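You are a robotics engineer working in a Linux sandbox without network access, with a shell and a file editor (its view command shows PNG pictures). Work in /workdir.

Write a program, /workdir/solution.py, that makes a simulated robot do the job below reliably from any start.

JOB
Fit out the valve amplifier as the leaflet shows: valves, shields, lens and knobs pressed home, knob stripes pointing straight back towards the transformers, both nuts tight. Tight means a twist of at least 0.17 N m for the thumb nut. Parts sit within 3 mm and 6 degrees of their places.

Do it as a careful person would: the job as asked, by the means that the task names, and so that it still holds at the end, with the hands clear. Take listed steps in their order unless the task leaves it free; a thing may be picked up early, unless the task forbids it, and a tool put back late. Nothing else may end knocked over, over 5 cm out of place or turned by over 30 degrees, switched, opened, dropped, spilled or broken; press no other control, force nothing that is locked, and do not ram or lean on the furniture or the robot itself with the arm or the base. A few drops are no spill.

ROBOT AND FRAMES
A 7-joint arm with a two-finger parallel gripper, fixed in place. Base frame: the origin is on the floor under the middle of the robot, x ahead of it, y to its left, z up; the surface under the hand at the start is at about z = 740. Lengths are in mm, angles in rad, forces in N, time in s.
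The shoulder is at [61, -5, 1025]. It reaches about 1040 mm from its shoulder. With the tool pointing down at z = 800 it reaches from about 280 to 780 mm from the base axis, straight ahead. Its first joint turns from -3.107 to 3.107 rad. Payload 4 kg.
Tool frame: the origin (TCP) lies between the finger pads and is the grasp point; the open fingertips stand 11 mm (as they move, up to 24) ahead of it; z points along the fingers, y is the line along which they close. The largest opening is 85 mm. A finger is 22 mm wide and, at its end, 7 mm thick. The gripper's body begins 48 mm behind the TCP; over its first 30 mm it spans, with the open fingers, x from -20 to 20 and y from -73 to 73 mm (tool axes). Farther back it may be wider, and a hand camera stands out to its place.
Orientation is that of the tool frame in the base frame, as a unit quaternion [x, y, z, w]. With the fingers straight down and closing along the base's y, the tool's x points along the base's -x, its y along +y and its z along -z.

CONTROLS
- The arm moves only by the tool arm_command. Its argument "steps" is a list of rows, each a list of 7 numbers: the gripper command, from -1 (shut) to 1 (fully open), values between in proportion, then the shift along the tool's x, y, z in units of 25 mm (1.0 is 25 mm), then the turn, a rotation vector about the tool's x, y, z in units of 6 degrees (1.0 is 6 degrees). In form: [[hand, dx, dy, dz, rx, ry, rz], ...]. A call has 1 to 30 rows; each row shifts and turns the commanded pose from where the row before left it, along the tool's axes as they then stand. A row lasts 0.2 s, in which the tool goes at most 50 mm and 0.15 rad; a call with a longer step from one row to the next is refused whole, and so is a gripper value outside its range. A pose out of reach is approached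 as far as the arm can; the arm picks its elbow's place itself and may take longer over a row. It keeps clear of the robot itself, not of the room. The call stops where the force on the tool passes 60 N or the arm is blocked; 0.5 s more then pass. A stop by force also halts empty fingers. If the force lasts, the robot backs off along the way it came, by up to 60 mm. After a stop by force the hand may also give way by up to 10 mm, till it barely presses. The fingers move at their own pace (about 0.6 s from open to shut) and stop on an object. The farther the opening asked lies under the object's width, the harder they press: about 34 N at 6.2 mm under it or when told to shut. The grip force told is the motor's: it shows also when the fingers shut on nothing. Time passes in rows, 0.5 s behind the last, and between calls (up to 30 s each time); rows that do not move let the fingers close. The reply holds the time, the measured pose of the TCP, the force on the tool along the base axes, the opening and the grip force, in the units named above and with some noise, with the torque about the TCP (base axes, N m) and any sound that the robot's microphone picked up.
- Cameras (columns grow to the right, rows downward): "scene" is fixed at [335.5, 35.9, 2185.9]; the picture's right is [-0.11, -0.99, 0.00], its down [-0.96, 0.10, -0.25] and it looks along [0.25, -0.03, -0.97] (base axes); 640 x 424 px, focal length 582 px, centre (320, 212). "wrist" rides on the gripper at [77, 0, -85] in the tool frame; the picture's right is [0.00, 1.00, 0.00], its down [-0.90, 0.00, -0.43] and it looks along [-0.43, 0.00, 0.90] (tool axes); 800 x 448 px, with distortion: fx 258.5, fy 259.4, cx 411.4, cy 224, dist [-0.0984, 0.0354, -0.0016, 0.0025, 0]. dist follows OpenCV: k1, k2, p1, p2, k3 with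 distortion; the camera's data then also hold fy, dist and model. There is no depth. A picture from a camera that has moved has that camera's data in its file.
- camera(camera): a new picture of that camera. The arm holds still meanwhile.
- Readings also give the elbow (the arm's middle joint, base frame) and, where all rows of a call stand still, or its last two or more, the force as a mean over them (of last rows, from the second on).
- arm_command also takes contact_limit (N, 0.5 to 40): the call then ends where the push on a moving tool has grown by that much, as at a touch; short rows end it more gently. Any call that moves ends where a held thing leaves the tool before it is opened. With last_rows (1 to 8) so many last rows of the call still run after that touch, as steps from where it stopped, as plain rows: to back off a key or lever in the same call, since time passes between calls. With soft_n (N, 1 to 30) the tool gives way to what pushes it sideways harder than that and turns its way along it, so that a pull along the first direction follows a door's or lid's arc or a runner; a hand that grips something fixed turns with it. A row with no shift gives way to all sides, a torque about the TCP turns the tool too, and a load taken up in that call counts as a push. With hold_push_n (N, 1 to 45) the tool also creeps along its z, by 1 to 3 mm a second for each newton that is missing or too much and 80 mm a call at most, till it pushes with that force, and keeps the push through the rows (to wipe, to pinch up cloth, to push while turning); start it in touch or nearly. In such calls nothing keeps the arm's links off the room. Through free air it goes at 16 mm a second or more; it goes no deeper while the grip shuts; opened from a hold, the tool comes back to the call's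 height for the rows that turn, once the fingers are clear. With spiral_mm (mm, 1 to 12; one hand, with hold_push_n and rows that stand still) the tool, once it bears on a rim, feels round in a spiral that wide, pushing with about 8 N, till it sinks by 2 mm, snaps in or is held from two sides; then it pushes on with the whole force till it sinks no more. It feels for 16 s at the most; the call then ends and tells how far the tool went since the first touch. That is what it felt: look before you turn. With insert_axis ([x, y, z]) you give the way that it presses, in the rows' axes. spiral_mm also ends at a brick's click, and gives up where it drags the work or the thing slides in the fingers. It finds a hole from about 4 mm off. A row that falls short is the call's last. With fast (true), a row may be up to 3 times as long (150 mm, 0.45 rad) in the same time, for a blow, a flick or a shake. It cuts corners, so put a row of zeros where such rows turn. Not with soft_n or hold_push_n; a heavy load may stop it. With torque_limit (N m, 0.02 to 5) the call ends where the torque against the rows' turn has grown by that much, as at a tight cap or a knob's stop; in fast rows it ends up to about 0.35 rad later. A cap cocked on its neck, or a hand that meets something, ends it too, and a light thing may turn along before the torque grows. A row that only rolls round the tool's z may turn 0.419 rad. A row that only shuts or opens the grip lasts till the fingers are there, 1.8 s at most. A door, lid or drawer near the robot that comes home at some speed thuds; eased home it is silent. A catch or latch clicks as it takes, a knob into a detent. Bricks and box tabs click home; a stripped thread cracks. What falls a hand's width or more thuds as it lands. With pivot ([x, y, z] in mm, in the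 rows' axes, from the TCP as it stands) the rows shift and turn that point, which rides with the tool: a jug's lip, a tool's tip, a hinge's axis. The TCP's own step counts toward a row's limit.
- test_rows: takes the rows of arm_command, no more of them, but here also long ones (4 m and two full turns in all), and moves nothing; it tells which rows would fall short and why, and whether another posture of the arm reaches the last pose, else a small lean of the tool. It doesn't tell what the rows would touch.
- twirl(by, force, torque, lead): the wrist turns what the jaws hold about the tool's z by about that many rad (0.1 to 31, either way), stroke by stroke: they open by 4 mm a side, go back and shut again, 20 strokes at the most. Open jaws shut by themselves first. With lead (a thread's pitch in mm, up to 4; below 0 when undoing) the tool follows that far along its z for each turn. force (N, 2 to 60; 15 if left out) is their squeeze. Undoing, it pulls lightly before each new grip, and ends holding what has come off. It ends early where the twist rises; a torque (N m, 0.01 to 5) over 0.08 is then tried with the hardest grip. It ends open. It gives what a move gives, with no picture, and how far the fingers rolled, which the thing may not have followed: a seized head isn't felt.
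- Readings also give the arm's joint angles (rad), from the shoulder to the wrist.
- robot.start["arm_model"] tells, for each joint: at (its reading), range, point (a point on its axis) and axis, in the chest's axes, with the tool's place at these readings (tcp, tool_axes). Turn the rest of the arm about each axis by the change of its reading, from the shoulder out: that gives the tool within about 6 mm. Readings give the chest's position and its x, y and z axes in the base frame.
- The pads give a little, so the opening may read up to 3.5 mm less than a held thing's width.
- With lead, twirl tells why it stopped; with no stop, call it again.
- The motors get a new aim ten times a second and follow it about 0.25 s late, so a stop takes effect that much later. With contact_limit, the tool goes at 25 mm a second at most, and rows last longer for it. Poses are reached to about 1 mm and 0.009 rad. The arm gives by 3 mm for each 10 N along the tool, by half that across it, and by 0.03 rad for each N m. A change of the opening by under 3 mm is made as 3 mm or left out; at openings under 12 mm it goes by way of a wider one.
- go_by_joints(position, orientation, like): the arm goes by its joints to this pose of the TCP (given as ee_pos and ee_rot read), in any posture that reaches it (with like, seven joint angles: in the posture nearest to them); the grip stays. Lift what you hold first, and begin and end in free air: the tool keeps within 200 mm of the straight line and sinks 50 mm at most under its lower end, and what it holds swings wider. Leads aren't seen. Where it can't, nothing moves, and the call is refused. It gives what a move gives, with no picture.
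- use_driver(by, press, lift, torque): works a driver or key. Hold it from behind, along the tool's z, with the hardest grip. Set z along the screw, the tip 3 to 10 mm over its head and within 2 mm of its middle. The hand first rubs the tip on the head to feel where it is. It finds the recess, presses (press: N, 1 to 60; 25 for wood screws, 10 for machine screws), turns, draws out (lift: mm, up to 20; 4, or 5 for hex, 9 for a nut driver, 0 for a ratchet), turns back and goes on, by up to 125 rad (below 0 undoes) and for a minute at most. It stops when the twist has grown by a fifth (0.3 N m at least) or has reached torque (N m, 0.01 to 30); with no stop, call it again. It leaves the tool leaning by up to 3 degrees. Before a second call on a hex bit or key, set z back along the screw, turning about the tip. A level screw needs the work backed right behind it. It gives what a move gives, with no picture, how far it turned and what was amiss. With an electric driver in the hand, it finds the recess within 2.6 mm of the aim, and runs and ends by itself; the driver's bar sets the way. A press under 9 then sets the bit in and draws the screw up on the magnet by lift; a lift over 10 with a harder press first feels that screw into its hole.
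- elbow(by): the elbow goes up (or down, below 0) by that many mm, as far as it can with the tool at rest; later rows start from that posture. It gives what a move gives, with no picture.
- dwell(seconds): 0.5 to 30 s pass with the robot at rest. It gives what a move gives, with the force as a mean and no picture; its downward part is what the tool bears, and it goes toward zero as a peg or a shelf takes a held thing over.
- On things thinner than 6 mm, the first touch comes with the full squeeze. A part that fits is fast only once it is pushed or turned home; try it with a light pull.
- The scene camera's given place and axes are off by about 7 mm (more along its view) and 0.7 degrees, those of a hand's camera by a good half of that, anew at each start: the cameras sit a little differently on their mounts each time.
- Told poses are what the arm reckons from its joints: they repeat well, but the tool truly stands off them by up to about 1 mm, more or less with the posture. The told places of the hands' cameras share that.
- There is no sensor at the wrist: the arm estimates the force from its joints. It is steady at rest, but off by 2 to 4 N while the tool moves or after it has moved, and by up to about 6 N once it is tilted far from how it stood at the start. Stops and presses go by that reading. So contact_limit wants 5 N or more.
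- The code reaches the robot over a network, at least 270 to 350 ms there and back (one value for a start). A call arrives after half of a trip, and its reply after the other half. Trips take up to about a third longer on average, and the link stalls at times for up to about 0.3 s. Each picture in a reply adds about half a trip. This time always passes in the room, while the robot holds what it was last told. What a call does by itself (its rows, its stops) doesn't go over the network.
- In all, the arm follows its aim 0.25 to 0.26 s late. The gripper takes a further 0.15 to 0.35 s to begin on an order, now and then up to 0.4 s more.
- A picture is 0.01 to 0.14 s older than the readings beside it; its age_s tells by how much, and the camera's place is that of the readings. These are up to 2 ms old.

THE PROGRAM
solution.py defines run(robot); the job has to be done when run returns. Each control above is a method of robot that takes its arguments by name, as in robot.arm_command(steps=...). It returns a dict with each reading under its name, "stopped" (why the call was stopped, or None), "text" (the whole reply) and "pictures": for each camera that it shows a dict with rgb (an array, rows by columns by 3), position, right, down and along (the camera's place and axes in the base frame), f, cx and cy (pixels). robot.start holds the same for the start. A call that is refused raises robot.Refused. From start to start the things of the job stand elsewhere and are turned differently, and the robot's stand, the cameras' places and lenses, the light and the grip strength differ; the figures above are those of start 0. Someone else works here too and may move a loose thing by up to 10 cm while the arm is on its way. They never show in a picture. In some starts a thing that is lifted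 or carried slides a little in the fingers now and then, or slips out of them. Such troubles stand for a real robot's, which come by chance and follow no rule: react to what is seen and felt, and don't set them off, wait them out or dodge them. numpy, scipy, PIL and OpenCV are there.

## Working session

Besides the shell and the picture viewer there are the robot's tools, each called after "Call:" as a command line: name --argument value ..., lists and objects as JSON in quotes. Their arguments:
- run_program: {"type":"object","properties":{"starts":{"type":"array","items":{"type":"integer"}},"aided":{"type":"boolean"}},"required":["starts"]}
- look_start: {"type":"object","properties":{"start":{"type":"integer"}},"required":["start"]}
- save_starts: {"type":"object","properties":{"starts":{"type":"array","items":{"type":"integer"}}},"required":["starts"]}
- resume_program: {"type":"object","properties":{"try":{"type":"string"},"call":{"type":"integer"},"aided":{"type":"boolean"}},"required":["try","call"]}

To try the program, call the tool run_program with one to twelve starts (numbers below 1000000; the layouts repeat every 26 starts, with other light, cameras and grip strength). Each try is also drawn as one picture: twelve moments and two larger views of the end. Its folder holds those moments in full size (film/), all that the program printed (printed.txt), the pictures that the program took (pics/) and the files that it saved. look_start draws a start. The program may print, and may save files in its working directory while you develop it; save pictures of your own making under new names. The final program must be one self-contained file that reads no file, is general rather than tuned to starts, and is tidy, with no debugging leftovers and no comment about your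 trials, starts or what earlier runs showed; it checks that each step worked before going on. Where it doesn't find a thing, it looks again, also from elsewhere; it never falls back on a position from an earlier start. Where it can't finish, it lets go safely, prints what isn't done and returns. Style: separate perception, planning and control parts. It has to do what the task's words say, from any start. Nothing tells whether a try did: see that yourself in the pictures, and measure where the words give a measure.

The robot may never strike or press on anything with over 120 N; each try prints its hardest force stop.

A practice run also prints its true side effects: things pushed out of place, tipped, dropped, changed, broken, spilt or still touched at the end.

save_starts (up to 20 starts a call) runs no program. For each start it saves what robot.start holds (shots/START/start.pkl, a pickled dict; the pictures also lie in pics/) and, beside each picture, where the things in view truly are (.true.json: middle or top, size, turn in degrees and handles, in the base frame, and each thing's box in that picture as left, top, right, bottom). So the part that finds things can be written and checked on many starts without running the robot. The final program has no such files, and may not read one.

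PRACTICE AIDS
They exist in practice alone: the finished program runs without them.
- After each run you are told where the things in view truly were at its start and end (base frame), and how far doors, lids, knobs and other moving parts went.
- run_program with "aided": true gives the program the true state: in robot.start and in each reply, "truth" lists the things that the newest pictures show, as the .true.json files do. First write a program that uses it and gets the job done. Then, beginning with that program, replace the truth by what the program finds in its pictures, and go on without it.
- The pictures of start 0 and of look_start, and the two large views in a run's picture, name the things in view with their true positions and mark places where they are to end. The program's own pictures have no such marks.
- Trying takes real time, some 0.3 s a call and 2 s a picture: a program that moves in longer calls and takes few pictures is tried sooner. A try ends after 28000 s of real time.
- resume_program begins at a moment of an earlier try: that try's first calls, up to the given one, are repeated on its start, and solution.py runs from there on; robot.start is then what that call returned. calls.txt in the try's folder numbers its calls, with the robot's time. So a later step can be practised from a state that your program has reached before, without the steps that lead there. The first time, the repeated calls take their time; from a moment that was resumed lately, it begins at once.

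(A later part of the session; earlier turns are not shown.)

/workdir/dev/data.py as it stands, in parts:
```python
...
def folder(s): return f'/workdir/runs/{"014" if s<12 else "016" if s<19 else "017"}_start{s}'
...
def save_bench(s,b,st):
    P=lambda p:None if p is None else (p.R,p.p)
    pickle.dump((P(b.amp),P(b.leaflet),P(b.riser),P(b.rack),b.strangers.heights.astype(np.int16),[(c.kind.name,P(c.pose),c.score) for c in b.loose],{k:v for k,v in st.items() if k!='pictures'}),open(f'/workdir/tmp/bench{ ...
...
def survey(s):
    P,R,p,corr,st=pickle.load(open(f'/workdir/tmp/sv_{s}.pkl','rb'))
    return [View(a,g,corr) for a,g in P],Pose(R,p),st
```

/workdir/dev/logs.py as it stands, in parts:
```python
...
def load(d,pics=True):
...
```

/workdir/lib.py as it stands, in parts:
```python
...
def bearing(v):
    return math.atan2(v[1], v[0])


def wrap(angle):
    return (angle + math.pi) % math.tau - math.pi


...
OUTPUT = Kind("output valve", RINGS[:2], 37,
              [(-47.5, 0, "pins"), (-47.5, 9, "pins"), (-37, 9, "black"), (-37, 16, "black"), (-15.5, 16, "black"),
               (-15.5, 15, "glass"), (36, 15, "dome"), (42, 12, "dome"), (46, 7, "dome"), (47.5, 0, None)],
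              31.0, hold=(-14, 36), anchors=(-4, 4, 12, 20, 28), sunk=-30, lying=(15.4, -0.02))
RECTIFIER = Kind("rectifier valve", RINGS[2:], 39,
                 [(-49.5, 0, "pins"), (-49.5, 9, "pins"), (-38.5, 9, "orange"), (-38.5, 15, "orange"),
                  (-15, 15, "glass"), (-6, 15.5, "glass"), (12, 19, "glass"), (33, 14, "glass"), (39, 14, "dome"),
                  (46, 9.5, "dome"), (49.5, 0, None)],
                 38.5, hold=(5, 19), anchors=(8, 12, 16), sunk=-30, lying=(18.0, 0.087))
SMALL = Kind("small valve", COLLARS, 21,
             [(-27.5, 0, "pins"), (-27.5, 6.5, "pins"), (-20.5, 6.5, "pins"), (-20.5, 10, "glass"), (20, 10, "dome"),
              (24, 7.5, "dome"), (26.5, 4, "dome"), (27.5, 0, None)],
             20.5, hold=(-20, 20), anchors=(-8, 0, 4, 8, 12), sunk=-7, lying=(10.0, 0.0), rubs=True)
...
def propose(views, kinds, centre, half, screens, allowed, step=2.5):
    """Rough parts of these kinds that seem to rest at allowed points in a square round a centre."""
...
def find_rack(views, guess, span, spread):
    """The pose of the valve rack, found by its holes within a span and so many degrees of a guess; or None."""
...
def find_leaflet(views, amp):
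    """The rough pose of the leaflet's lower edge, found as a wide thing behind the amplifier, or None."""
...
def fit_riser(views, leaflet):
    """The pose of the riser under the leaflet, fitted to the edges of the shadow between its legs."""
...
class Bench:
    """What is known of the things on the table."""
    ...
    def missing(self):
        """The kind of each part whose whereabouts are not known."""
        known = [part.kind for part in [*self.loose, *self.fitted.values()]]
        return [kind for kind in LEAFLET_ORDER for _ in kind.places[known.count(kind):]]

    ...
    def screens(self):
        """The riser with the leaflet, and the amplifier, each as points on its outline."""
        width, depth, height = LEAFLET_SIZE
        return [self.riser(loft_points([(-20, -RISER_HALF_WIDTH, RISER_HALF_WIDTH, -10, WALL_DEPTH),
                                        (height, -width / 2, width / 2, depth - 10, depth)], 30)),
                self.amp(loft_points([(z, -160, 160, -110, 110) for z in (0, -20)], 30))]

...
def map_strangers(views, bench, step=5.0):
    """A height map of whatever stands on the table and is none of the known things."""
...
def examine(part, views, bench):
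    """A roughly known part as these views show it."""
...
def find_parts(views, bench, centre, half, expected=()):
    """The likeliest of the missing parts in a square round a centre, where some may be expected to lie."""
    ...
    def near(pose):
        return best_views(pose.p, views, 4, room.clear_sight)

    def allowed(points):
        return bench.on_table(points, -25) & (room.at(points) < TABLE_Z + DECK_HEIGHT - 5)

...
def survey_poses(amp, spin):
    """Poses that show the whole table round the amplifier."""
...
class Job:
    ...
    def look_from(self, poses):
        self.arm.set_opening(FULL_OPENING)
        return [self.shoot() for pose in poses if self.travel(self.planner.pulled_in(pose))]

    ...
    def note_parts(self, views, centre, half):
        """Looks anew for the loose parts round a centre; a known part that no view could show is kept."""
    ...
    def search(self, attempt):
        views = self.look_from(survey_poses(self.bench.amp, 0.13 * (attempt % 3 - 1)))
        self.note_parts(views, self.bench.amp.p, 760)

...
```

```bash
cd /workdir; cat src/b3_room.py
```

```text
# ---- What else stands on the table ----


def find_rack(views, guess, span, spread):
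    """The pose of the valve rack, found by its holes within a span and so many degrees of a guess; or None."""
    def rack_print(x, y):
        holes = np.any([np.hypot(x - a, y - b) < r for a, b, r in RACK_HOLES], axis=0)
        board = (np.abs(x) < RACK_SIZE[0] / 2) & (np.abs(y) < RACK_SIZE[1] / 2)
        return np.where(holes, -1, 0.25 * board), (np.abs(x) < 108) & (np.abs(y) < 63)

    def shade(view):
        light, redness, yellowness = cv2.split(view.tones())
        return [np.where((yellowness > -0.17) & (redness < 0.15), (light - yellowness).clip(-0.6, 0.2), 0)]

    pose = guess.at_height(TABLE_Z + RACK_SIZE[2])
    for span, step, yaws in ((span, 4.0, degrees_range(spread, 4)), (10, 1.0, degrees_range(4, 0.5))):
        image = mosaic(views, plane_grid(pose, span + 124, span + 124, step), shade)[0]
        score, pose = slide_and_turn(image + 0.01 * np.sin(np.indices(image.shape).sum(axis=0) * 2.0),
                                     pose, step, rack_print, 124, yaws)
    return pose if score > 0.45 else None


def carve(views, amp, points):
    """Where on a level grid space may be filled: no view looks through it at bare wood or at the amplifier."""
    empty = np.zeros(points.shape[:2], bool)
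    chassis = amp(loft_points([(z, -164, 164, -114, 114) for z in (0, -DECK_HEIGHT)], 20))
    for view in views:
        bare = view.bare.copy()
        view.cover(bare, chassis, 1)
        values, clear = view.flatten(bare, points)
        empty |= clear & (values > 0)
    return ~empty


def find_leaflet(views, amp):
    """The rough pose of the leaflet's lower edge, found as a wide thing behind the amplifier, or None."""
    def outline(x, y):
        return (y > 0) & (np.abs(x) < LEAFLET_SIZE[0] / 2), (np.abs(x) < 260) & (y > -40) & (y < 70)

    frame = Pose(turn(Z, bearing(amp.p) - math.pi / 2), [*amp.p[:2], RISER_Z + 6]) @ Pose(np.eye(3), 180 * Y)
    filled = carve(views, amp, plane_grid(frame, 560, 560, 5.0))
    score, pose = slide_and_turn(filled, frame, 5.0, outline, 280, degrees_range(50, 1))
    return pose.shifted(-6 * Z) if score > 0.6 else None


def fit_riser(views, leaflet):
    """The pose of the riser under the leaflet, fitted to the edges of the shadow between its legs."""
    (half, drop), t = RISER_OPENING, np.linspace(0, 1, 30)[:, None]
    legs = [side * half * X - (drop + 3 + 60 * t) * Z for side in (-1, 1)]
    edges = np.vstack([(2 * t - 1) * (half - 9) * X - drop * Z, *legs])
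    band = (edges + np.repeat([Z, -X, X], len(t), axis=0) * np.linspace(-4.5, 4.5, 6)[:, None, None]).reshape(-1, 3)
    lights = [np.log(cv2.GaussianBlur(view.rgb.mean(axis=2), (0, 0), 0.6) + 8) for view in views]

    def contrast(poses):
        points, total = np.array([pose(band) for pose in poses]), 0
        for view, light in zip(views, lights):
            values, clear = (layer.reshape(len(poses), 2, 3, -1) for layer in view.flatten(light, points))
            steps = np.diff(values.mean(axis=2), axis=1)[:, 0]
            total += np.sum(steps.clip(-0.4, 0.4) * clear.all(axis=(1, 2)), axis=1)
        return total

    poses = [leaflet @ Pose(turn(Z, yaw), [x, y, 0])
             for x in range(-28, 29, 4) for y in range(-21, 22, 3) for yaw in degrees_range(4.5, 1.5)]
    return climb(contrast, poses[contrast(poses).argmax()], [X, Y], [Z / half], (2, 2, 1))


def disc(radius):
    return cv2.getStructuringElement(cv2.MORPH_ELLIPSE, (2 * round(radius) + 1,) * 2)


class HeightMap:
    """The height of the highest thing over each square millimetre round a centre."""

    HALF = 800

    def __init__(self, centre, heights=None):
        self.centre = centre
        self.heights = np.full((2 * self.HALF + 1,) * 2, TABLE_Z, np.float32) if heights is None else heights
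        self.widened = {0: self.heights}

    def copy(self):
        return HeightMap(self.centre, self.heights.copy())

    def grid(self, z, step):
        return plane_grid(Pose(np.eye(3), [*self.centre[:2], z]), self.HALF, self.HALF, step)

    def cells(self, points):
        return tuple(np.clip(points[..., i] - (self.centre[i] - self.HALF - 0.5), 0, 2 * self.HALF).astype(np.int32)
                     for i in (1, 0))

    def at(self, points, margin=0):
        """The greatest height within a margin round each point."""
        if margin not in self.widened:
            known = max(m for m in self.widened if m < margin)
            kernel = disc(margin - known) if margin < 20 else np.ones((2 * (margin - known) + 1,) * 2, np.uint8)
            self.widened[margin] = cv2.dilate(self.widened[known], kernel)
        return self.widened[margin][self.cells(points)]

    def footprint(self, points, margin=0):
        """The cells under the convex hull of some points, as a window of the map and a mask in it."""
        row, column = self.cells(points)
        top, left = max(row.min() - margin, 0), max(column.min() - margin, 0)
        window = self.heights[top:row.max() + margin + 1, left:column.max() + margin + 1]
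        mask = np.zeros(window.shape, np.uint8)
        fill_hull(mask, np.column_stack([column - left, row - top]), 1)
        return window, cv2.dilate(mask, disc(margin)) > 0

    def erase(self, points, margin):
        window, mask = self.footprint(points, margin)
        window[mask] = TABLE_Z

    def add_block(self, pose, x, y, half_x, half_y, height):
        corners = pose([(x + i * half_x, y + j * half_y, height) for i in (-1, 1) for j in (-1, 1)])
        window, mask = self.footprint(corners)
        window[mask] = np.maximum(window[mask], corners[0, 2])

    def add_part(self, part):
        points = part.points(0.7)
        np.maximum.at(self.heights, self.cells(points), points[:, 2].astype(np.float32))

    def clear_sight(self, point, eye):
        """True if nothing taller than a lying part stands between a point and a camera."""
        ray = point + np.outer(np.linspace(0, 1, 60), eye - point)
        ray = ray[ray[:, 2] > point[2] + 38]
        return bool(np.all(self.at(ray) < ray[:, 2]))


@dataclass
class Bench:
    """What is known of the things on the table."""

    amp: Pose
    leaflet: Pose
    riser: Pose
    rack: Pose = None
    guard_rest: Pose = None
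    strangers: HeightMap = None                      # things that are no part of the job
    loose: list = field(default_factory=list)
    fitted: dict = field(default_factory=dict)       # by (kind, place)

    def seat(self, kind, place, yaw=0.0):
        return self.amp @ Pose(turn(Z, yaw), [*place, kind.seat])

    def missing(self):
        """The kind of each part whose whereabouts are not known."""
        known = [part.kind for part in [*self.loose, *self.fitted.values()]]
        return [kind for kind in LEAFLET_ORDER for _ in kind.places[known.count(kind):]]

    def on_table(self, points, margin=0):
        """True for points over the stretch of table that is worked on."""
        x, y, _ = np.moveaxis(self.riser.inverse()(points), -1, 0)
        return (np.abs(x) < BENCH_HALF_WIDTH - margin) & (y > margin - BENCH_DEPTH) & (y < WALL_DEPTH - 7 - margin)

    def believes(self, part):
        """True if a part shows well enough for where it is seen."""
        return part.score > (SURE if self.strangers and self.strangers.at(part.pose.p) > TABLE_Z else LIKELY)

    def screens(self):
        """The riser with the leaflet, and the amplifier, each as points on its outline."""
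        width, depth, height = LEAFLET_SIZE
        return [self.riser(loft_points([(-20, -RISER_HALF_WIDTH, RISER_HALF_WIDTH, -10, WALL_DEPTH),
                                        (height, -width / 2, width / 2, depth - 10, depth)], 30)),
                self.amp(loft_points([(z, -160, 160, -110, 110) for z in (0, -20)], 30))]

    def supports(self):
        """A height map of what a part may lie on: the table and the rack, short of its rim."""
        supports = HeightMap(self.amp.p)
        if self.rack:
            supports.add_block(self.rack, 0, 0, RACK_SIZE[0] / 2 - 3, RACK_SIZE[1] / 2 - 3, 0)
        return supports

    def room(self, without=()):
        """A height map of all but the given parts."""
        room = self.strangers.copy() if self.strangers else HeightMap(self.amp.p)
        room.add_block(self.amp, 0, 0, 162, 112, 0)
        for places, half_x, half_y, height in DECK_BLOCKS:
            for x, y in places:
                room.add_block(self.amp, x, y, half_x, half_y, height)
        width, depth, height = LEAFLET_SIZE
        for y in np.arange(-4, WALL_DEPTH, 4):
            room.add_block(self.leaflet, 0, y + 2, width / 2 + 3, 2, min((y + 8) / depth, 1) * height)
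        room.add_block(self.riser, 0, WALL_DEPTH / 2, RISER_HALF_WIDTH, WALL_DEPTH / 2 + RISER_OVERHANG, 2)
        for x in range(-700, 701, 100):
            room.add_block(self.riser, x, WALL_DEPTH + 30, 50, 30, 800)
        if self.rack:
            room.add_block(self.rack, 0, 0, RACK_SIZE[0] / 2, RACK_SIZE[1] / 2, 0)
        for block in GUARD_REST_BLOCKS if self.guard_rest else ():
            room.add_block(self.guard_rest.at_height(TABLE_Z), *block)
        for part in [*self.loose, *self.fitted.values()]:
            if part not in without:
                room.add_part(part)
        return room


def map_strangers(views, bench, step=5.0):
    """A height map of whatever stands on the table and is none of the known things."""
    strangers = HeightMap(bench.amp.p)
    standing = bench.on_table(strangers.grid(TABLE_Z, step))
    heights = np.full(standing.shape, TABLE_Z, np.float32)
    for z in TABLE_Z + np.arange(8, 140, 10):
        standing &= carve(views, bench.amp, strangers.grid(z, step))
        heights[standing] = z + 12
    strangers.heights[:] = cv2.resize(heights, strangers.heights.shape, interpolation=cv2.INTER_NEAREST)
    strangers.erase(bench.amp(loft_points([(0, -162, 162, -112, 112)] * 2)), 14)
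    for part in bench.loose:
        strangers.erase(part.points(4.0), 20)
    solid = cv2.morphologyEx(strangers.heights, cv2.MORPH_OPEN, np.ones((13, 13), np.uint8))
    return HeightMap(bench.amp.p, cv2.dilate(solid, disc(6)))


def leaning_in_rack(views, bench, room):
    """Rough poses of small valves that stand or lean in the rack's holes."""
    for x, y, _ in RACK_HOLES if bench.rack else ():
        hole = bench.rack([x, y, -4])
        near = best_views(hole, views, 3, room.clear_sight)
        poses = [Pose(R, hole + R[:, 2] * SMALL.top * 0.75)
                 for R in [np.eye(3)] + [turn(Z, yaw) @ turn(Y, 0.42) for yaw in degrees_range(165, 30)]]
        scores = [Likeness(SMALL, pose, near)([pose])[0] for pose in poses]
        if max(scores) > 0.35:
            yield poses[np.argmax(scores)]


def examine(part, views, bench):
    """A roughly known part as these views show it."""
    if part.kind is GUARD:
        return examine_guard(part.pose, views, bench.guard_rest)
    if part.kind.lying and abs(part.spine[2]) > 0.6:
        return fit_part(part.kind, part.pose, views, free=True, rough=2.5)
    return examine_resting(part.kind, part.pose, views, bench.supports())


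def find_parts(views, bench, centre, half, expected=()):
    """The likeliest of the missing parts in a square round a centre, where some may be expected to lie."""
    room, wanted, chosen = bench.room(), bench.missing(), []

    def near(pose):
        return best_views(pose.p, views, 4, room.clear_sight)

    def allowed(points):
        return bench.on_table(points, -25) & (room.at(points) < TABLE_Z + DECK_HEIGHT - 5)

    rough = [*expected, *propose(views, dict.fromkeys(wanted), centre, half, bench.screens(), allowed)]
    found = [examine(part, near(part.pose), bench) for part in rough]
    if SMALL in wanted:
        found += [fit_part(SMALL, pose, near(pose), free=True) for pose in leaning_in_rack(views, bench, room)]
    for part in sorted(filter(bench.believes, found), key=lambda part: -part.score):
        if part.kind in wanted and not any(overlap(part, other) for other in chosen + bench.loose):
            chosen.append(part)
            wanted.remove(part.kind)
    return chosen
```

```bash
cd /workdir; cat src/e_job.py
```

```text
# ======================================================================================
# The job
# ======================================================================================

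ATTEMPTS = 18               # for each place
TIGHT = 0.25                # N m
THREAD_PITCH = 1.0
LIGHT_PUSH, TRIAL_PUSH, SPIRAL_PUSH, FULL_PUSH = 8.0, 12.0, 28.0, 36.0
MOST_SLIDE = 12.0           # how far a part may give way in the fingers while it is pressed


class Unfinished(Exception):
    """The job cannot go on."""


class Job:
    def __init__(self, robot):
        self.arm = Arm(robot)
        self.planner = Planner(Kinematics(robot.start))
        self.correction = np.zeros(6)
        self.bench = None
        self.load = None            # the held part, in the tool frame
        self.taken_by = None        # the hold in which it was picked up
        self.fetched = set()        # parts that were laid on a free spot
        self.to_do = [kind for kind in LEAFLET_ORDER for _ in kind.places]

    def say(self, *words):
        print(*words)

    # ---- Getting about and looking ----

    def room(self):
        return self.bench.room() if self.bench else HeightMap(np.zeros(3))

    def travel(self, pose, near=None):
        """Swings through free air to a pose; False if there is no way."""
        kin, arm, room = self.planner.kin, self.arm, self.room()
        goal, _ = kin.posture(pose, *((arm.joints, 1.0) if near is None else (near, 5.0)))
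        if goal is None or not hand_is_clear(room, [pose], arm.gap, roomy=True)[0]:
            return False
        if np.linalg.norm(pose.p - arm.pose.p) < 60 and np.abs(goal - arm.joints).max() < 0.3:
            return arm.follow([pose])
        route = self.planner.route(arm.joints, goal, room, arm.gap, self.load)
        if not route:
            self.say("  no route", arm.joints.round(1), goal.round(1))
        for posture in route or ():
            way = self.planner.poses_along(arm.joints, posture, 12)[1:]
            way[-1] = pose if posture is goal else way[-1]
            if not arm.swing(way, posture):
                return False
        return bool(route) and np.linalg.norm(pose.p - arm.pose.p) < 8

    def go_over(self, hold):
        return self.travel(hold.way[-1], hold.posture)

    def shoot(self):
        return View(self.arm.picture(), self.arm.gap, self.correction)

    def look_from(self, poses):
        self.arm.set_opening(FULL_OPENING)
        return [self.shoot() for pose in poses if self.travel(self.planner.pulled_in(pose))]

    def sight_amplifier(self, pose):
        """The amplifier's rough pose, or None, and the view of it; a doubtful match gets a second look."""
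        score, rough, views = 0.0, None, self.look_from([pose])
        if views:
            score, rough = find_amplifier(views[0])
        if 0.45 < score < 0.65 and 300 < np.linalg.norm(rough.p[:2]) < 950:
            views = self.look_from([overview_of(rough.p)]) or views
            score, rough = find_amplifier(views[0])
        return rough if score > 0.56 else None, views

    def find_bench(self):
        """Finds the amplifier and what stands round it, and learns how the camera is mounted."""
        for attempt, pose in enumerate(overview_poses()):
            rough, views = self.sight_amplifier(pose)
            if not rough:
                continue
            views += self.look_from([*calibration_poses(rough, 0.3 * attempt), *survey_poses(rough, 0.03 * attempt)])
            amp, correction = calibrate(views, rough) or (None, None)
            leaflet = amp and find_leaflet(views, amp)
            if leaflet:
                self.correction = correction
                self.bench = Bench(amp, leaflet, fit_riser(views, leaflet), find_rack(views, amp, 560, 178))
                self.note_parts(views, amp.p, 640)
                self.bench.strangers = map_strangers(views, self.bench)
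                return
        raise Unfinished("the amplifier and its leaflet were not found")

    def note_parts(self, views, centre, half):
        """Looks anew for the loose parts round a centre; a known part that no view could show is kept."""
        bench, room = self.bench, self.bench.room()
        expected = [part for part in bench.loose if np.abs(part.pose.p - centre)[:2].max() < half - 60
                    and best_views(part.pose.p, views, 1, room.clear_sight)]
        bench.loose = [part for part in bench.loose if part not in expected]
        bench.loose += find_parts(views, bench, centre, half, expected)
        bench.guard_rest = bench.guard_rest or next((part.pose for part in bench.loose if part.kind is GUARD), None)

    def look_round(self, point):
        views, rack = self.look_from(poses_over(point)), self.bench.rack
        if views and rack and np.linalg.norm(rack.p - point) < 200:
            self.bench.rack = find_rack(views, rack, 40, 16) or rack
        self.note_parts(views, point, 200)

    def search(self, attempt):
        views = self.look_from(survey_poses(self.bench.amp, 0.13 * (attempt % 3 - 1)))
        self.note_parts(views, self.bench.amp.p, 760)

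    # ---- Taking a part ----

    def back_out(self, hold):
        """Goes from where the tool is, at or near a hold, up the hold's way."""
        low = self.arm.pose.shifted(way_out(hold.tool) * max(hold.way[0].p[2] - self.arm.pose.p[2], 0))
        self.arm.follow([low], 10.0)
        self.arm.follow([pose for pose in hold.way[1:] if pose.p[2] > low.p[2] or pose is hold.way[-1]])

    def look_closely(self, part, hold):
        """Goes most of the way to a hold and notes where the part lies; False if it is not about where it was."""
        arm = self.arm
        arm.set_opening(FULL_OPENING)
        if not self.go_over(hold):
            self.planner.mishaps.append(hold.tool)
            return False
        views, way = [self.shoot()], stand_off(hold, 65)
        if not hand_is_clear(self.room(), way, FULL_OPENING, roomy=True).all():
            arm.set_opening(hold.opening)
        if not arm.follow(way[1:]):
            self.planner.mishaps.append(hold.tool)
            self.back_out(hold)
            return False
        views.append(self.shoot())
        seen = fit_part(GUARD, part.pose, views) if part.kind is GUARD else examine(part, views, self.bench)
        moved = np.linalg.norm(seen.pose.p - part.pose.p)
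        self.say(f"  seen {seen.score:.2f} moved {moved:.1f} {math.degrees(angle_between(seen.pose.axis, part.pose.axis)):.0f}")
        if self.bench.believes(seen) and moved < 12:
            part.pose, part.score = seen.pose, seen.score
            return True
        self.planner.mishaps.append(hold.tool)
        self.back_out(hold)
        self.look_round(part.pose.p)
        return False

    def enter(self, hold):
        """Goes from over a hold into it; False if something is in the way."""
        arm = self.arm
        arm.set_opening(hold.opening)
        if not arm.follow([pose for pose in hold.way[1:2] if pose.p[2] < arm.pose.p[2]] + hold.way[:1], 12.0):
            return False
        arm.settle(hold.way[0])
        return arm.feel_to(hold.tool)

    def take(self, part, plan, replan):
        """Picks a part up; gives the plan as fitted to a close look, or None."""
        if not self.look_closely(part, plan.grip):
            return None
        arm, rough, plan = self.arm, plan, replan(plan.grip.tool)
        if not plan or plan.cost > rough.cost + 2.5:
            self.say("  plan lost")
            self.planner.mishaps.append(rough.grip.tool)
            self.back_out(rough.grip)
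            return None
        if self.enter(plan.grip):
            tool = arm.pose
            if part.flat:
                arm.follow([plan.grip.tool.shifted(-1.6 * Z)])
            arm.set_opening(0)
            self.say(f"  gap {arm.gap - part.kind.width:.1f} off", (tool.p - plan.grip.tool.p).round(1))
            if arm.holds(part.kind):
                self.bench.loose.remove(part)
                self.load, self.taken_by = plan.load, plan.grip
            else:
                arm.set_opening(plan.grip.opening)
        else:
            self.say("  touched", (arm.pose.p - plan.grip.tool.p).round(1))
        if not self.load:
            self.planner.mishaps.append(plan.grip.tool)
        self.back_out(plan.grip)
        if self.still_holding():
            return plan
        self.look_round(part.pose.p)
        return None

    def still_holding(self):
        if self.load and not self.arm.holds(self.load.kind):
            self.say("  lost", self.arm.gap, self.arm.pose.p.round())
            self.load = None
        return self.load is not None

    # ---- Moving a part to where it is easier to take ----

    def lay_down(self, release):
        """Lays the held part on the table; True if it was let go there."""
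        arm = self.arm
        if not self.go_over(release) or not self.still_holding():
            return False
        lowered = arm.follow(release.way[1::-1])
        if lowered:
            arm.feel_to(release.tool.shifted(-2 * Z), 5)
            self.say("  laid", (arm.pose.p - release.tool.p).round(1))
        laid = self.still_holding() and lowered
        if laid:
            part = Part(self.load.kind, release.tool @ self.load.pose)
            part.pose, self.load = come_to_rest(part, self.bench.supports()), None
            arm.set_opening(release.opening)
            self.bench.loose.append(part)
            self.fetched.add(part)
        self.back_out(release)
        return laid

    def put_away_load(self):
        """Lays the held part, if there is one, on a free spot, or else back where it lay."""
        if not self.still_holding():
            return
        for release in itertools.chain(self.planner.putting_down(self.bench, self.load, self.arm.joints),
                                       [self.taken_by]):
            if self.lay_down(release):
                self.look_round(release.tool.p)
            if not self.still_holding():
                return
        raise Unfinished("there is no room to lay a part down")

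    def fetch(self, part, plan):
        plan = self.take(part, plan, lambda like: self.planner.fetching(self.bench, part, self.arm.joints, like))
        if plan and self.lay_down(plan.release) and plan.grip.opening > part.kind.width + 15:
            self.look_round((plan.release.tool @ plan.load.pose).p)

    def shove(self, part, plan):
        arm, before = self.arm, part.pose.p
        if not self.look_closely(part, plan.start):
            return
        start, end = (plan.start.shifted(part.pose.p - before), plan.end.shifted(part.pose.p - before))
        run = end.tool.p - start.tool.p
        if self.enter(start.shifted(8 * plan.on_top * Z)):
            if plan.on_top:
                arm.drag(start.tool, run)
            else:
                arm.feel_to(end.tool, 12)
        if np.linalg.norm(arm.pose.p - start.tool.p) < np.linalg.norm(arm.pose.p - end.tool.p):
            self.planner.mishaps.append(start.tool)
        self.say("  shoved", (arm.pose.p - end.tool.p).round(1))
        self.back_out(end.shifted((arm.pose.p - end.tool.p) * [1, 1, 0]))
        self.look_round(before + run / 2)

    # ---- Fitting a part ----

    def soundings(self, kind, lines):
        """Sets the held part down along one upright line of the tool after another.

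        Yields the line, the force read in free air, and how far over its seat the part stands.
        """
        arm, seat = self.arm, lines[0].p[2]
        hover, arm.sounds = arm.pose.p[2], ""
        for line in lines:
            arm.follow([arm.pose.at_height(hover), line.at_height(hover)])
            arm.settle(line.at_height(hover))
            unloaded = arm.force[2]
            arm.feel_to(line.at_height(seat - 8), 6)
            self.say("  touch", (arm.pose.p - lines[0].p).round(1))
            if not self.still_holding():
                return
            yield line, unloaded, arm.pose.p[2] - seat
            hover = max(seat + kind.rim + 5, arm.pose.p[2] + 4)

    def press_home(self, kind, release):
        """Finds the hole or the collar under the held part and presses it home; True if it snapped."""
        arm, seat, bottomed = self.arm, release.p[2], 0
        spirals = [4, 6, 8] if kind.rubs else []
        for line, unloaded, short in self.soundings(kind, probing_lines(release, kind)):
            arm.press_down(line, unloaded, FULL_PUSH if short < 5 else TRIAL_PUSH, FULL_PUSH, seat - MOST_SLIDE)
            self.say("  press", (arm.pose.p - release.p).round(1), arm.snapped)
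            if spirals and not arm.snapped and arm.pose.p[2] > seat + 6:
                arm.spiral_in(spirals.pop(0), SPIRAL_PUSH)
                self.say("  spiral", (arm.pose.p - release.p).round(1), arm.snapped)
            bottomed += arm.pose.p[2] < seat + 5
            if arm.snapped or bottomed == 2 or arm.pose.p[2] < seat - 0.7 * MOST_SLIDE:
                break
        return arm.snapped

    def set_on_studs(self, kind, release):
        """Lowers the held guard or nut over the studs; True if it went down over them."""
        arm, lines, highest = self.arm, probing_lines(release, kind), None
        for line, unloaded, short in self.soundings(kind, lines[:7] + lines):
            if highest is None or short < highest - 0.5:
                arm.press_down(line, unloaded, LIGHT_PUSH, LIGHT_PUSH, release.p[2] - 4)
                short = arm.pose.p[2] - release.p[2]
                self.say("  press", (self.arm.pose.p - release.p).round(1), False)
            highest = max(short, highest or short)
            if short < (max(4, highest - 13) if kind is GUARD else max(7.5, highest - 3)):
                return True
        return False

    def stripe_error(self, place):
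        """How far the stripe of the knob in the fingers is turned from straight back, or None if it is not seen."""
        seat = self.bench.seat(KNOB, place, KNOB.yaws[0])
        seen = stripe_pose(Pose(seat.R, self.arm.pose(self.load.pose.p)), self.shoot(), 60)
        self.say("  stripe", seen and round(math.degrees(wrap(bearing(seen.R[:, 0]) - bearing(seat.R[:, 0]))), 1))
        return seen and wrap(bearing(seen.R[:, 0]) - bearing(seat.R[:, 0]))

    def slip_on_shaft(self, release):
        """Finds the shaft under the held knob; gives the force read in free air, or None if it is not found."""
        arm, on_shaft, spirals = self.arm, release.p[2] + 6, [4, 6, 8]
        for line, unloaded, _ in self.soundings(KNOB, probing_lines(release, KNOB)):
            if arm.pose.p[2] > on_shaft:
                arm.press_down(line, unloaded, LIGHT_PUSH, LIGHT_PUSH, on_shaft)
                self.say("  press", (arm.pose.p - release.p).round(1), False)
            if arm.pose.p[2] > on_shaft and spirals:
                arm.spiral_in(spirals.pop(0), LIGHT_PUSH)
                self.say("  spiral", (arm.pose.p - release.p).round(1), arm.snapped)
            if arm.pose.p[2] <= on_shaft:
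                return unloaded
        return None

    def fit_knob(self, place, release):
        """Slips the held knob on its shaft, turns its stripe straight back and presses it home; True if it snapped."""
        arm, shaft = self.arm, self.bench.seat(KNOB, place).p
        error = self.stripe_error(place)
        unloaded = None if error is None else self.slip_on_shaft(release.turned(-Z * error, shaft))
        if unloaded is None:
            return False
        for _ in range(4):
            error = self.stripe_error(place)
            if abs(error or 0) < math.radians(1.7):
                break
            arm.twist(-error, shaft)
        if not arm.snapped:
            arm.press_down(arm.pose, unloaded, FULL_PUSH, FULL_PUSH, release.p[2] - MOST_SLIDE)
        self.say("  press", (arm.pose.p - release.p).round(1), arm.snapped)
        return arm.snapped

    def straddle_nut(self, place):
        """Brings the open fingers round a nut that sits on its stud; gives the hold."""
        for _ in range(4):
            hold = self.planner.screwing(self.bench, place, self.arm.joints)
            if not hold:
                break
            if self.go_over(hold):
                if self.enter(hold):
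                    return hold
                self.back_out(hold)
            self.planner.mishaps.append(hold.tool)
        raise Unfinished("a nut on its stud could not be taken hold of")

    def tighten(self, place):
        """Screws down a nut that sits on its stud."""
        arm, hold, confirmed = self.arm, self.straddle_nut(place), 0
        for _ in range(25):
            confirmed = confirmed + 1 if arm.screw_down(6, TIGHT, THREAD_PITCH) else 0
            self.say("  twirl", (arm.pose.p - hold.tool.p).round(1), confirmed, arm.text.split("fingers rolled")[-1].split())
            if arm.gap < NUT.width + 6:
                arm.set_opening(hold.opening)
            rolled = axes_from(hold.tool.axis, arm.pose.R[:, 0])
            if confirmed == 2:
                break
            arm.settle(Pose(rolled, hold.tool.p))
        self.back_out(replace(hold, way=[Pose(rolled, pose.p) for pose in hold.way]))
        if confirmed < 2:
            raise Unfinished("a nut did not get tight")

    def seat(self, kind, place, release):
        """Brings the held part from over its place on to it; True if it got there."""
        if not self.arm.follow(release.way[1::-1]):
            return False
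        if kind in (GUARD, NUT):
            return self.set_on_studs(kind, release.tool)
        return self.fit_knob(place, release.tool) if kind is KNOB else self.press_home(kind, release.tool)

    def install(self, part, place, plan):
        arm, kind = self.arm, part.kind
        plan = self.take(part, plan, lambda like: self.planner.fitting(self.bench, part, place, arm.joints, like))
        if not plan or not self.go_over(plan.release) or not self.still_holding():
            return
        seated = self.seat(kind, place, plan.release)
        if seated:
            self.bench.fitted[kind, place] = Part(kind, plan.release.tool @ plan.load.pose)
            self.load = None
            arm.set_opening(plan.release.opening)
        elif self.still_holding():
            self.planner.mishaps.append(plan.release.tool)
        self.back_out(plan.release)
        if seated and kind is NUT:
            self.tighten(place)

    # ---- The whole job ----

    def moves(self, kind, place, shove_first):
        """Moves that would bring a place a step nearer to being filled, the most promising first."""
        planner, bench, near = self.planner, self.bench, self.arm.joints
        parts = sorted((part for part in bench.loose if part.kind is kind),
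                       key=lambda part: (part not in self.fetched, planner.trouble_at(part.pose.p)))
        last_resorts = []
        if parts and shove_first:
            yield self.shove, parts[0], planner.shoving(bench, parts[0], near)
        for part in parts:
            direct = planner.fitting(bench, part, place, near)
            if direct and (direct.cost < 8 or part in self.fetched):
                yield self.install, part, place, direct
            fetch = None if part in self.fetched else planner.fetching(bench, part, near)
            if fetch and fetch.grip.cost < 10:
                yield self.fetch, part, fetch
            last_resorts += [(self.install, part, place, direct), (self.fetch, part, fetch)]
        for part in parts:
            yield self.shove, part, planner.shoving(bench, part, near)
        yield from last_resorts

    def fill(self, kind, place):
        setbacks = 0
        for attempt in range(ATTEMPTS):
            missing, mishaps = len(self.bench.missing()), len(self.planner.mishaps)
            moves = self.moves(kind, place, shove_first=setbacks % 3 == 2)
            action, *arguments = next((move for move in moves if move[-1]), [None])
            if action:
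                self.say(kind.name, place, {"install": "fit"}.get(action.__name__, action.__name__), arguments[0].pose.p[:2].round(), round(getattr(arguments[-1], "cost", 0), 1))
                action(*arguments)
                self.put_away_load()
            if (kind, place) in self.bench.fitted:
                return
            setbacks = setbacks + 1 if len(self.planner.mishaps) > mishaps else 0
            if not action or len(self.bench.missing()) > missing:
                self.say(f"{kind.name} search")
                self.search(attempt)
        raise Unfinished(f"a {kind.name} could not be found or fitted")

    def work(self):
        self.find_bench()
        for kind in LEAFLET_ORDER:
            for place in sorted(kind.places, key=lambda place: -np.linalg.norm(self.bench.seat(kind, place).p[:2])):
                self.fill(kind, place)
                self.to_do.remove(kind)

    def let_go(self):
        """Rises clear of everything and lays down what is still held."""
        self.arm.feel_to(self.planner.pulled_in(self.arm.pose.at_height(max(self.arm.pose.p[2], TRAVEL_Z))), 15)
        self.put_away_load()


def run(robot):
    job = Job(robot)
    for step in (job.work, job.let_go):
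        try:
            step()
        except (Unfinished, robot.Refused) as reason:
            print("Stopped:", reason)
    if job.to_do:
        print("Not fitted:", ", ".join(kind.name for kind in job.to_do))
    else:
        print("All parts are fitted and both nuts are tight.")
```

```bash
cd /workdir; cat tmp/s6.py dev/data.py dev/logs.py; cat src/c4_looks.py
```

```text
import sys; sys.path.insert(0,'.')
from dev.data import *
# cache benches from the survey data
for s in map(int,sys.argv[1:]):
    V,amp,st=survey(s)
    lf=find_leaflet(V,amp); b=Bench(amp,lf,fit_riser(V,lf),find_rack(V,amp,560,178))
    b.loose=find_parts(V,b,amp.p,640)
    b.strangers=map_strangers(V,b)
    print(s,len(b.loose),[(c.kind.name,round(c.score,2)) for c in b.loose if c.score<.62],flush=True)
    save_bench(s,b,st)
import sys,pickle,os; sys.path.insert(0,'/workdir')
from dev.logs import *; from dev.mont import *; from lib import *
import lib
np.set_printoptions(suppress=True,precision=2,linewidth=200)
NAMES={'output valve':OUTPUT,'rectifier valve':RECTIFIER,'small valve':SMALL,'valve shield':SHIELD,'valve guard':GUARD,'thumb nut':NUT,'amplifier knob':KNOB,'lamp lens':LENS}
KINDS={k.name:k for k in LEAFLET_ORDER}
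def folder(s): return f'/workdir/runs/{"014" if s<12 else "016" if s<19 else "017"}_start{s}'
def scene(s):
    P,T,st=shots(folder(s)); f=f'/workdir/tmp/cal{s}.pkl'
    if not os.path.exists(f):
        V=[View(p_,g,np.zeros(6)) for p_,g in P]; amp,corr=calibrate(V,find_amplifier(V[0])[1]); pickle.dump((amp.R,amp.p,corr),open(f,'wb'))
    R,p,corr=pickle.load(open(f,'rb'))
    V=[View(p_,g,corr) for p_,g in P]; parts=[]
    for t in T:
        if t['name'] in NAMES:
            k=NAMES[t['name']]; y=t['yaw']+{OUTPUT:-90,RECTIFIER:-90,SMALL:-90,KNOB:90}.get(k,0)
            parts.append((k,resting_pose(k,*t['centre'][:2],math.radians(y)),t))
    return V,Pose(R,p),parts,T,st
def save_bench(s,b,st):
    P=lambda p:None if p is None else (p.R,p.p)
    pickle.dump((P(b.amp),P(b.leaflet),P(b.riser),P(b.rack),b.strangers.heights.astype(np.int16),[(c.kind.name,P(c.pose),c.score) for c in b.loose],{k:v for k,v in st.items() if k!='pictures'}),open(f'/workdir/tmp/bench{s}.pkl','wb'))
def load_bench(s):
    a,l,ri,r,h,parts,st=pickle.load(open(f'/workdir/tmp/bench{s}.pkl','rb'))
    b=Bench(Pose(*a),Pose(*l),Pose(*ri),r and Pose(*r)); b.strangers=HeightMap(b.amp.p,h.astype(np.float32)); b.loose=[Part(KINDS[n],Pose(*p),sc) for n,p,sc in parts]
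    b.guard_rest=[c.pose for c in b.loose if c.kind is GUARD][0]
    return b,st
def draw(b,room=None):
    room=room or b.room(); im=cv2.applyColorMap(((room.heights-740)*1.6).clip(0,255).astype(np.uint8),cv2.COLORMAP_TURBO)
    for c in b.loose:
        if c.kind.lying: r,k=room.cells(c.pose([0,0,c.kind.top])); cv2.circle(im,(int(k),int(r)),5,(255,255,255),-1)
    return np.ascontiguousarray(im.transpose(1,0,2)[::-1,::-1][420:1220,130:1470])
def replay(d):
    """log, corrected views by call number, amp pose"""
    L=load(d); gap=85; P={}
    for n,name,a,r in L:
        if isinstance(r,dict):
            gap=r.get('finger_gap',gap)
            if n and r.get('pictures'): P[n]=(r['pictures']['wrist'],gap,r.get('truth'))
    f=f'{d}/cal.pkl'
    if not os.path.exists(f):
        V=[View(p,g,np.zeros(6)) for p,g,_ in list(P.values())[:17]]; amp,corr=calibrate(V,find_amplifier(V[0])[1]); pickle.dump((amp.R,amp.p,corr),open(f,'wb'))
    R,p,corr=pickle.load(open(f,'rb'))
    class VV(dict):
        def __missing__(s,n): s[n]=View(P[n][0],P[n][1],corr); s[n].truth=P[n][2]; return s[n]
    V=VV(); V.calls=list(P)
    return L,V,Pose(R,p)
def rebuild(d):
    """bench as the run's survey gave it"""
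    L=load(d); gap=85; P=[]
    first=int(open(d+'/say.txt').readline().split()[0])
    for n,name,a,r in L:
        if isinstance(r,dict):
            gap=r.get('finger_gap',gap)
            if 0<n<=first and r.get('pictures'): P.append((r['pictures']['wrist'],gap))
    V=[View(p,g,np.zeros(6)) for p,g in P]; amp,corr=calibrate(V,find_amplifier(V[0])[1]); pickle.dump((amp.R,amp.p,corr),open(d+'/cal.pkl','wb'))
    lf=find_leaflet(V,amp); b=Bench(amp,lf,fit_riser(V,lf),find_rack(V,amp,560,178)); b.loose=find_parts(V,b,amp.p,640)
    b.guard_rest=next(p.pose for p in b.loose if p.kind is GUARD); b.strangers=map_strangers(V,b)
    return b,V,L[0][3]
def overlay(view,room,centre,half=110,z=None,step=.5):
    """a view flattened at height z with the room's outlines"""
    g=plane_grid(Pose(np.eye(3),[*centre[:2],z or centre[2]]),half,half,step)
    im=np.ascontiguousarray(sample(view.rgb,view.lens.project(g))[...,::-1]); h=room.at(g)
    im[cv2.morphologyEx(h,cv2.MORPH_GRADIENT,np.ones((2,2)))>6]=(0,255,0)
    return np.ascontiguousarray(im.transpose(1,0,2)[::-1,::-1])
def survey(s):
    P,R,p,corr,st=pickle.load(open(f'/workdir/tmp/sv_{s}.pkl','rb'))
    return [View(a,g,corr) for a,g in P],Pose(R,p),st
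import pickle, cv2, numpy as np, glob, json
def load(d,pics=True):
    out=[]; f=open(f'{d}/log.pkl','rb')
    while True:
        try: out.append(pickle.load(f))
        except (EOFError,pickle.UnpicklingError): break
    if pics:
        files={c:sorted(glob.glob(f'{d}/pics/*_{c}.png'),key=lambda f:int(f.split('/')[-1].split('_')[0])) for c in('wrist','scene')}
        for n,name,args,r in out:
            if isinstance(r,dict) and r.get('pictures'):
                for c,p in r['pictures'].items():
                    p['file']=files[c].pop(0); p['rgb']=cv2.imread(p['file'])[:,:,::-1].copy()
    return out
def shots(d):
    """wrist pictures with the gap at the time, and the merged truth"""
    L=load(d); out=[]; T=[]; gap=85
    for n,name,a,r in L:
        if not isinstance(r,dict): continue
        gap=r.get('finger_gap',gap)
        if r.get('pictures') and n: out.append((r['pictures']['wrist'],gap))
        for t in r.get('truth') or []:
            if not any(u['name']==t['name'] and np.abs(np.subtract(u['centre'],t['centre'])).max()<3 for u in T): T.append(t)
    return out,T,L[0][3]


# ---- Where to look from ----


def camera_pose(eye, look, up):
    """The tool's pose that has the hand camera at eye; up is where the top of its picture points."""
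    return Pose(axes_from(look, np.cross(look, up)), eye) @ CAMERA_ON_HAND.inverse()


def look_outward(angle, radius, height, tilt):
    outward = heading(angle)
    return camera_pose(outward * radius + height * Z, outward * tilt - Z, outward)


def overview_poses():
    """Poses from which to look for the amplifier, the likeliest first."""
    return [look_outward(math.radians(angle), 520, 1200, tilt)
            for tilt in (0.09, 0.3) for angle in (-15, 25, -55, 65, -95, 105)]


def overview_of(point):
    """A pose that shows a spot from high up, clear of the fingers."""
    outward = heading(bearing(point))
    eye = outward * np.clip(np.linalg.norm(point[:2]) - 60, 450, 600) + 1200 * Z
    return camera_pose(eye, point - 110 * outward - eye, outward)


def calibration_poses(amp, spin):
    """Poses that show the deck from all round."""
    outward = heading(bearing(amp.p))
    for roll, tilt in ((-100, 25), (-50, 10), (50, 10), (120, 20)):
        up, look = turn(Z, math.radians(roll) + spin) @ outward, unit(outward * math.tan(math.radians(tilt)) - Z)
        pose = camera_pose(amp.p - outward * 20 - up * 50 - look * 265, look, up)
        yield pose.shifted(max(950 - pose.p[2], 0) * Z)


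def survey_poses(amp, spin):
    """Poses that show the whole table round the amplifier."""
    rings = ((430, -0.05, (-36, 0, 36)), (570, 0, (45, 15, -15, -45)),
             (min(720, np.linalg.norm(amp.p[:2]) + 130), 0.2, (-42, -21, 0, 21, 42)))
    near_edge = [heading(bearing(amp.p) + spin + angle) for angle in (0.4, -0.4)]
    return ([camera_pose(380 * outward + 1080 * Z, -Z, np.cross(Z, outward)) for outward in near_edge]
            + [look_outward(bearing(amp.p) + math.radians(angle) + spin, radius, 1080, tilt)
               for radius, tilt, angles in rings for angle in angles])


def poses_over(point):
    """Poses that show a spot on the table from above, from three sides; the fingers hide another patch in each."""
    outward = heading(bearing(point))
    for side, back, short in ((0, 0, 100), (-0.17, 60, 0), (0.17, 60, 50)):
        eye = heading(bearing(point) + side) * np.clip(np.linalg.norm(point[:2]) - back, 430, 760) + 1080 * Z
        yield camera_pose(eye, point - short * outward - eye, outward)


def stand_off(hold, height):
    """The way from the travelling height down to where the tool is this far over a hold, and the rest of it."""
    way = [hold.tool, *hold.way]
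    i = next(i for i, pose in enumerate(way) if pose.p[2] > hold.tool.p[2] + height)
    stop = between(way[i - 1], way[i], (hold.tool.p[2] + height - way[i - 1].p[2]) / (way[i].p[2] - way[i - 1].p[2]))
    return way[:i - 1:-1] + [stop]


def probing_lines(tool, kind):
    """A pose of the tool over a part's place, and then others ever farther round it.

    The pads centre a part between them, so the poses spread less that way.
    """
    across = unit(tool.R[:, 1] * [1, 1, 0])
    spots = [(i + j % 2 / 2, 0.8 * j) for i in range(-4, 5) for j in range(-2, 3)]
    spots.sort(key=lambda spot: math.hypot(spot[0], 1.3 * spot[1]))
    return [tool.shifted(kind.play * (x * np.cross(across, Z) + y * across)) for x, y in spots[:kind.tries]]
```

```bash
cd /workdir; python - <<'E'
import re
p='src/b3_room.py'; s=open(p).read()
s=s.replace('''def find_parts(views, bench, centre, half, expected=()):
    """The likeliest of the missing parts in a square round a centre, where some may be expected to lie."""
    room, wanted, chosen = bench.room(), bench.missing(), []
''','''def find_parts(views, bench, wanted, centre, half, expected=()):
    """The likeliest parts of the wanted kinds in a square round a centre, where some may be expected to lie."""
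    room, wanted, chosen = bench.room(), list(wanted), []
''')
s=s.replace('''    rough = [*expected, *propose(views, dict.fromkeys(wanted), centre, half, bench.screens(), allowed)]
    found = [examine(part, near(part.pose), bench) for part in rough]
''','''    proposed = propose(views, dict.fromkeys(wanted), centre, half, bench.screens(), allowed)
    found = [part for part in (examine(part, near(part.pose), bench) for part in proposed) if allowed(part.pose.p)]
    found += [examine(part, near(part.pose), bench) for part in expected]
''')
open(p,'w').write(s)
p='src/e_job.py'; s=open(p).read()
s=s.replace('''    def note_parts(self, views, centre, half):
        """Looks anew for the loose parts round a centre; a known part that no view could show is kept."""
''','''    def note_parts(self, views, centre, half, spare=()):
        """Looks anew for the loose parts round a centre; a known part that no view could show is kept.

        Of a spare kind one more is sought than is missing, as something else may have been taken for it.
        """
''')
s=s.replace("bench.loose += find_parts(views, bench, centre, half, expected)","bench.loose += find_parts(views, bench, [*bench.missing(), *spare], centre, half, expected)")
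s=s.replace('''    def search(self, attempt):
        views = self.look_from(survey_poses(self.bench.amp, 0.13 * (attempt % 3 - 1)))
        self.note_parts(views, self.bench.amp.p, 760)
''','''    def search(self, attempt, spare):
        views = self.look_from(survey_poses(self.bench.amp, 0.13 * (attempt % 3 - 1)))
        self.note_parts(views, self.bench.amp.p, 760, spare)
''')
s=s.replace("                self.search(attempt)\n","                self.search(attempt, [] if action or kind in self.bench.missing() else [kind])\n")
open(p,'w').write(s)
for p in ('tmp/s6.py','dev/data.py'):
    s=open(p).read(); s=s.replace("find_parts(V,b,amp.p,640)","find_parts(V,b,b.missing(),amp.p,640)"); open(p,'w').write(s)
E
dev/build.sh lib.py; ls tmp/sv_*.pkl | wc -l; ls shots | head -30; ls shots/23/pics; python -c "
import json;t=json.load(open('/workdir/shots/23/pics/'+sorted(__import__('os').listdir('/workdir/shots/23/pics'))[2]));print(str(t)[:1500])"
```

```text
26
0
1
10
11
12
13
14
15
16
17
18
19
2
20
21
22
23
24
25
3
4
5
6
7
8
9
000_scene.json
000_scene.png
000_scene.true.json
000_wrist.json
000_wrist.png
000_wrist.true.json
{'time_s': 0.0, 'things': [{'name': 'valve amplifier', 'centre': [704.0, 5.0, 821.0], 'size': [324.0, 224.0, 162.0], 'yaw': 6.0, 'tilt': 0, 'foot_top_z': [740.0, 902.0], 'box': [201, 149, 393, 304]}, {'name': 'valve guard', 'centre': [777.0, -268.0, 757.0], 'size': [254.0, 30.0, 6.0], 'yaw': -113.0, 'tilt': 0, 'foot_top_z': [754.0, 760.0], 'box': [400, 236, 507, 313]}, {'name': 'small valve', 'centre': [740.0, 247.0, 772.0], 'size': [20.0, 20.0, 55.0], 'yaw': 132.0, 'tilt': 26, 'foot_top_z': [741.0, 803.0], 'box': [222, 180, 237, 201]}, {'name': 'small valve', 'centre': [637.0, 232.0, 750.0], 'size': [20.0, 20.0, 55.0], 'yaw': 164.0, 'tilt': 90, 'foot_top_z':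 [740.0, 760.0], 'box': [190, 213, 208, 229]}, {'name': 'output valve', 'centre': [766.0, 451.0, 755.0], 'size': [33.0, 32.0, 95.0], 'yaw': 91.0, 'tilt': 92, 'foot_top_z': [735.0, 776.0], 'box': [162, 163, 197, 184]}, {'name': 'output valve', 'centre': [796.0, 225.0, 755.0], 'size': [33.0, 32.0, 95.0], 'yaw': -164.0, 'tilt': 92, 'foot_top_z': [735.0, 776.0], 'box': [236, 185, 257, 195]}, {'name': 'rectifier valve', 'centre': [592.0, 450.0, 758.0], 'size': [39.0, 38.0, 99.0], 'yaw': 140.0, 'tilt': 85, 'foot_top_z': [730.0, 787.0], 'box': [105, 184, 130, 209]}, {'name': 'valve shield', 'centre': [533.0, 316.0, 754.0], 'size': [28.0, 28.0, 54.0], 'yaw': 177.0, 'tilt': 90, 'foot_top_z': [740.0, 768.0], 'box': [117, 215, 147, 237]}, {'name': 'valve shield', 'centre': [882.0, 288.0, 754.0], 'size': [28.0, 28.0, 54.0], 'yaw': -3
```

```bash
cd /workdir; cat > tmp/s7.py <<'E'
import sys; sys.path.insert(0,'.')
from dev.data import *
for s in map(int,sys.argv[1:]):
    V,amp,st=survey(s)
    lf=find_leaflet(V,amp); b=Bench(amp,lf,fit_riser(V,lf),find_rack(V,amp,560,178))
    b.loose=find_parts(V,b,b.missing(),amp.p,640)
    b.strangers=map_strangers(V,b)
    save_bench(s,b,st)
    L=load(folder(s),False); T=[]
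    for n,name,a,r in L:
        if isinstance(r,dict):
            for t in r.get('truth') or []:
                if t['name'] in NAMES and not any(u['name']==t['name'] and np.abs(np.subtract(u['centre'],t['centre'])).max()<3 for u in T): T.append(t)
    out=[]
    for c in b.loose:
        ts=[t for t in T if NAMES[t['name']] is c.kind]
        if not ts: out.append(f'{c.kind.name}: no truth'); continue
        t=min(ts,key=lambda t:np.linalg.norm(np.subtract(t['centre'],c.pose.p)))
        d=np.linalg.norm(np.subtract(t['centre'],c.pose.p))
        flip=False
        if c.kind.lying and t['tilt']>60:
            y=math.radians(t['yaw']+{OUTPUT:-90,RECTIFIER:-90,SMALL:-90}.get(c.kind,0))
            flip=abs(wrap(y-bearing(c.pose.axis)))>.3
        if d>4 or flip: out.append(f'{c.kind.name} off {d:.0f} flip {flip} score {c.score:.2f} at {c.pose.p.round()} (truths {len(ts)})')
    print(s,len(b.loose),'min score %.2f'%min(c.score for c in b.loose),out,flush=True)
E
export OMP_NUM_THREADS=1; (python tmp/s7.py $(seq 0 2 25) > tmp/s7a.txt 2>&1 &); time python tmp/s7.py $(seq 1 2 25) > tmp/s7b.txt 2>&1; sleep 15; cat tmp/s7a.txt tmp/s7b.txt | sort -n
```

```text
0 17 min score 0.70 ['thumb nut: no truth', 'thumb nut: no truth']
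1 17 min score 0.70 []
2 17 min score 0.64 ['thumb nut: no truth', 'thumb nut: no truth']
3 17 min score 0.68 ['thumb nut: no truth', 'thumb nut: no truth']
4 17 min score 0.67 ['thumb nut: no truth', 'thumb nut: no truth']
5 17 min score 0.74 ['thumb nut: no truth', 'thumb nut: no truth']
6 17 min score 0.72 ['thumb nut off 129 flip False score 0.89 at [ 457. -264.  747.] (truths 1)']
7 17 min score 0.66 ['thumb nut: no truth', 'thumb nut: no truth']
8 17 min score 0.65 ['thumb nut off 216 flip False score 0.85 at [ 683. -351.  747.] (truths 1)', 'rectifier valve off 1 flip True score 0.69 at [808. 312. 758.] (truths 1)']
9 17 min score 0.70 []
10 17 min score 0.71 ['valve guard off 4 flip False score 0.82 at [ 824. -479.  757.] (truths 1)']
11 17 min score 0.70 ['thumb nut: no truth', 'thumb nut: no truth']
12 17 min score 0.68 []
13 17 min score 0.68 ['valve shield off 7 flip False score 0.68 at [720. 502. 754.] (truths 3)']
14 17 min score 0.67 ['thumb nut: no truth', 'thumb nut: no truth']
15 17 min score 0.60 ['thumb nut: no truth', 'thumb nut: no truth']
16 17 min score 0.69 ['thumb nut off 123 flip False score 0.87 at [ 391. -593.  747.] (truths 1)']
17 17 min score 0.68 ['thumb nut: no truth', 'thumb nut: no truth', 'valve shield off 1 flip True score 0.68 at [766. 180. 754.] (truths 3)']
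18 17 min score 0.62 ['thumb nut: no truth', 'thumb nut: no truth']
19 17 min score 0.66 ['thumb nut off 151 flip False score 0.87 at [ 442. -171.  747.] (truths 1)']
20 17 min score 0.65 ['thumb nut: no truth', 'thumb nut: no truth', 'valve shield off 3 flip True score 0.68 at [842. 369. 754.] (truths 3)']
21 17 min score 0.69 ['thumb nut: no truth', 'thumb nut: no truth']
22 17 min score 0.63 ['thumb nut off 318 flip False score 0.82 at [ 542. -455.  747.] (truths 1)']
23 17 min score 0.65 ['thumb nut off 100 flip False score 0.84 at [ 492. -183.  747.] (truths 1)', 'valve shield off 0 flip True score 0.80 at [836. 353. 754.] (truths 3)', 'rectifier valve off 1 flip True score 0.69 at [592. 451. 758.] (truths 1)']
24 17 min score 0.56 ['thumb nut: no truth', 'thumb nut: no truth', 'valve shield off 2 flip True score 0.56 at [447.  68. 754.] (truths 3)']
25 17 min score 0.66 ['thumb nut: no truth', 'thumb nut: no truth']
real	2m31.842s
user	2m26.285s
sys	0m3.936s
```

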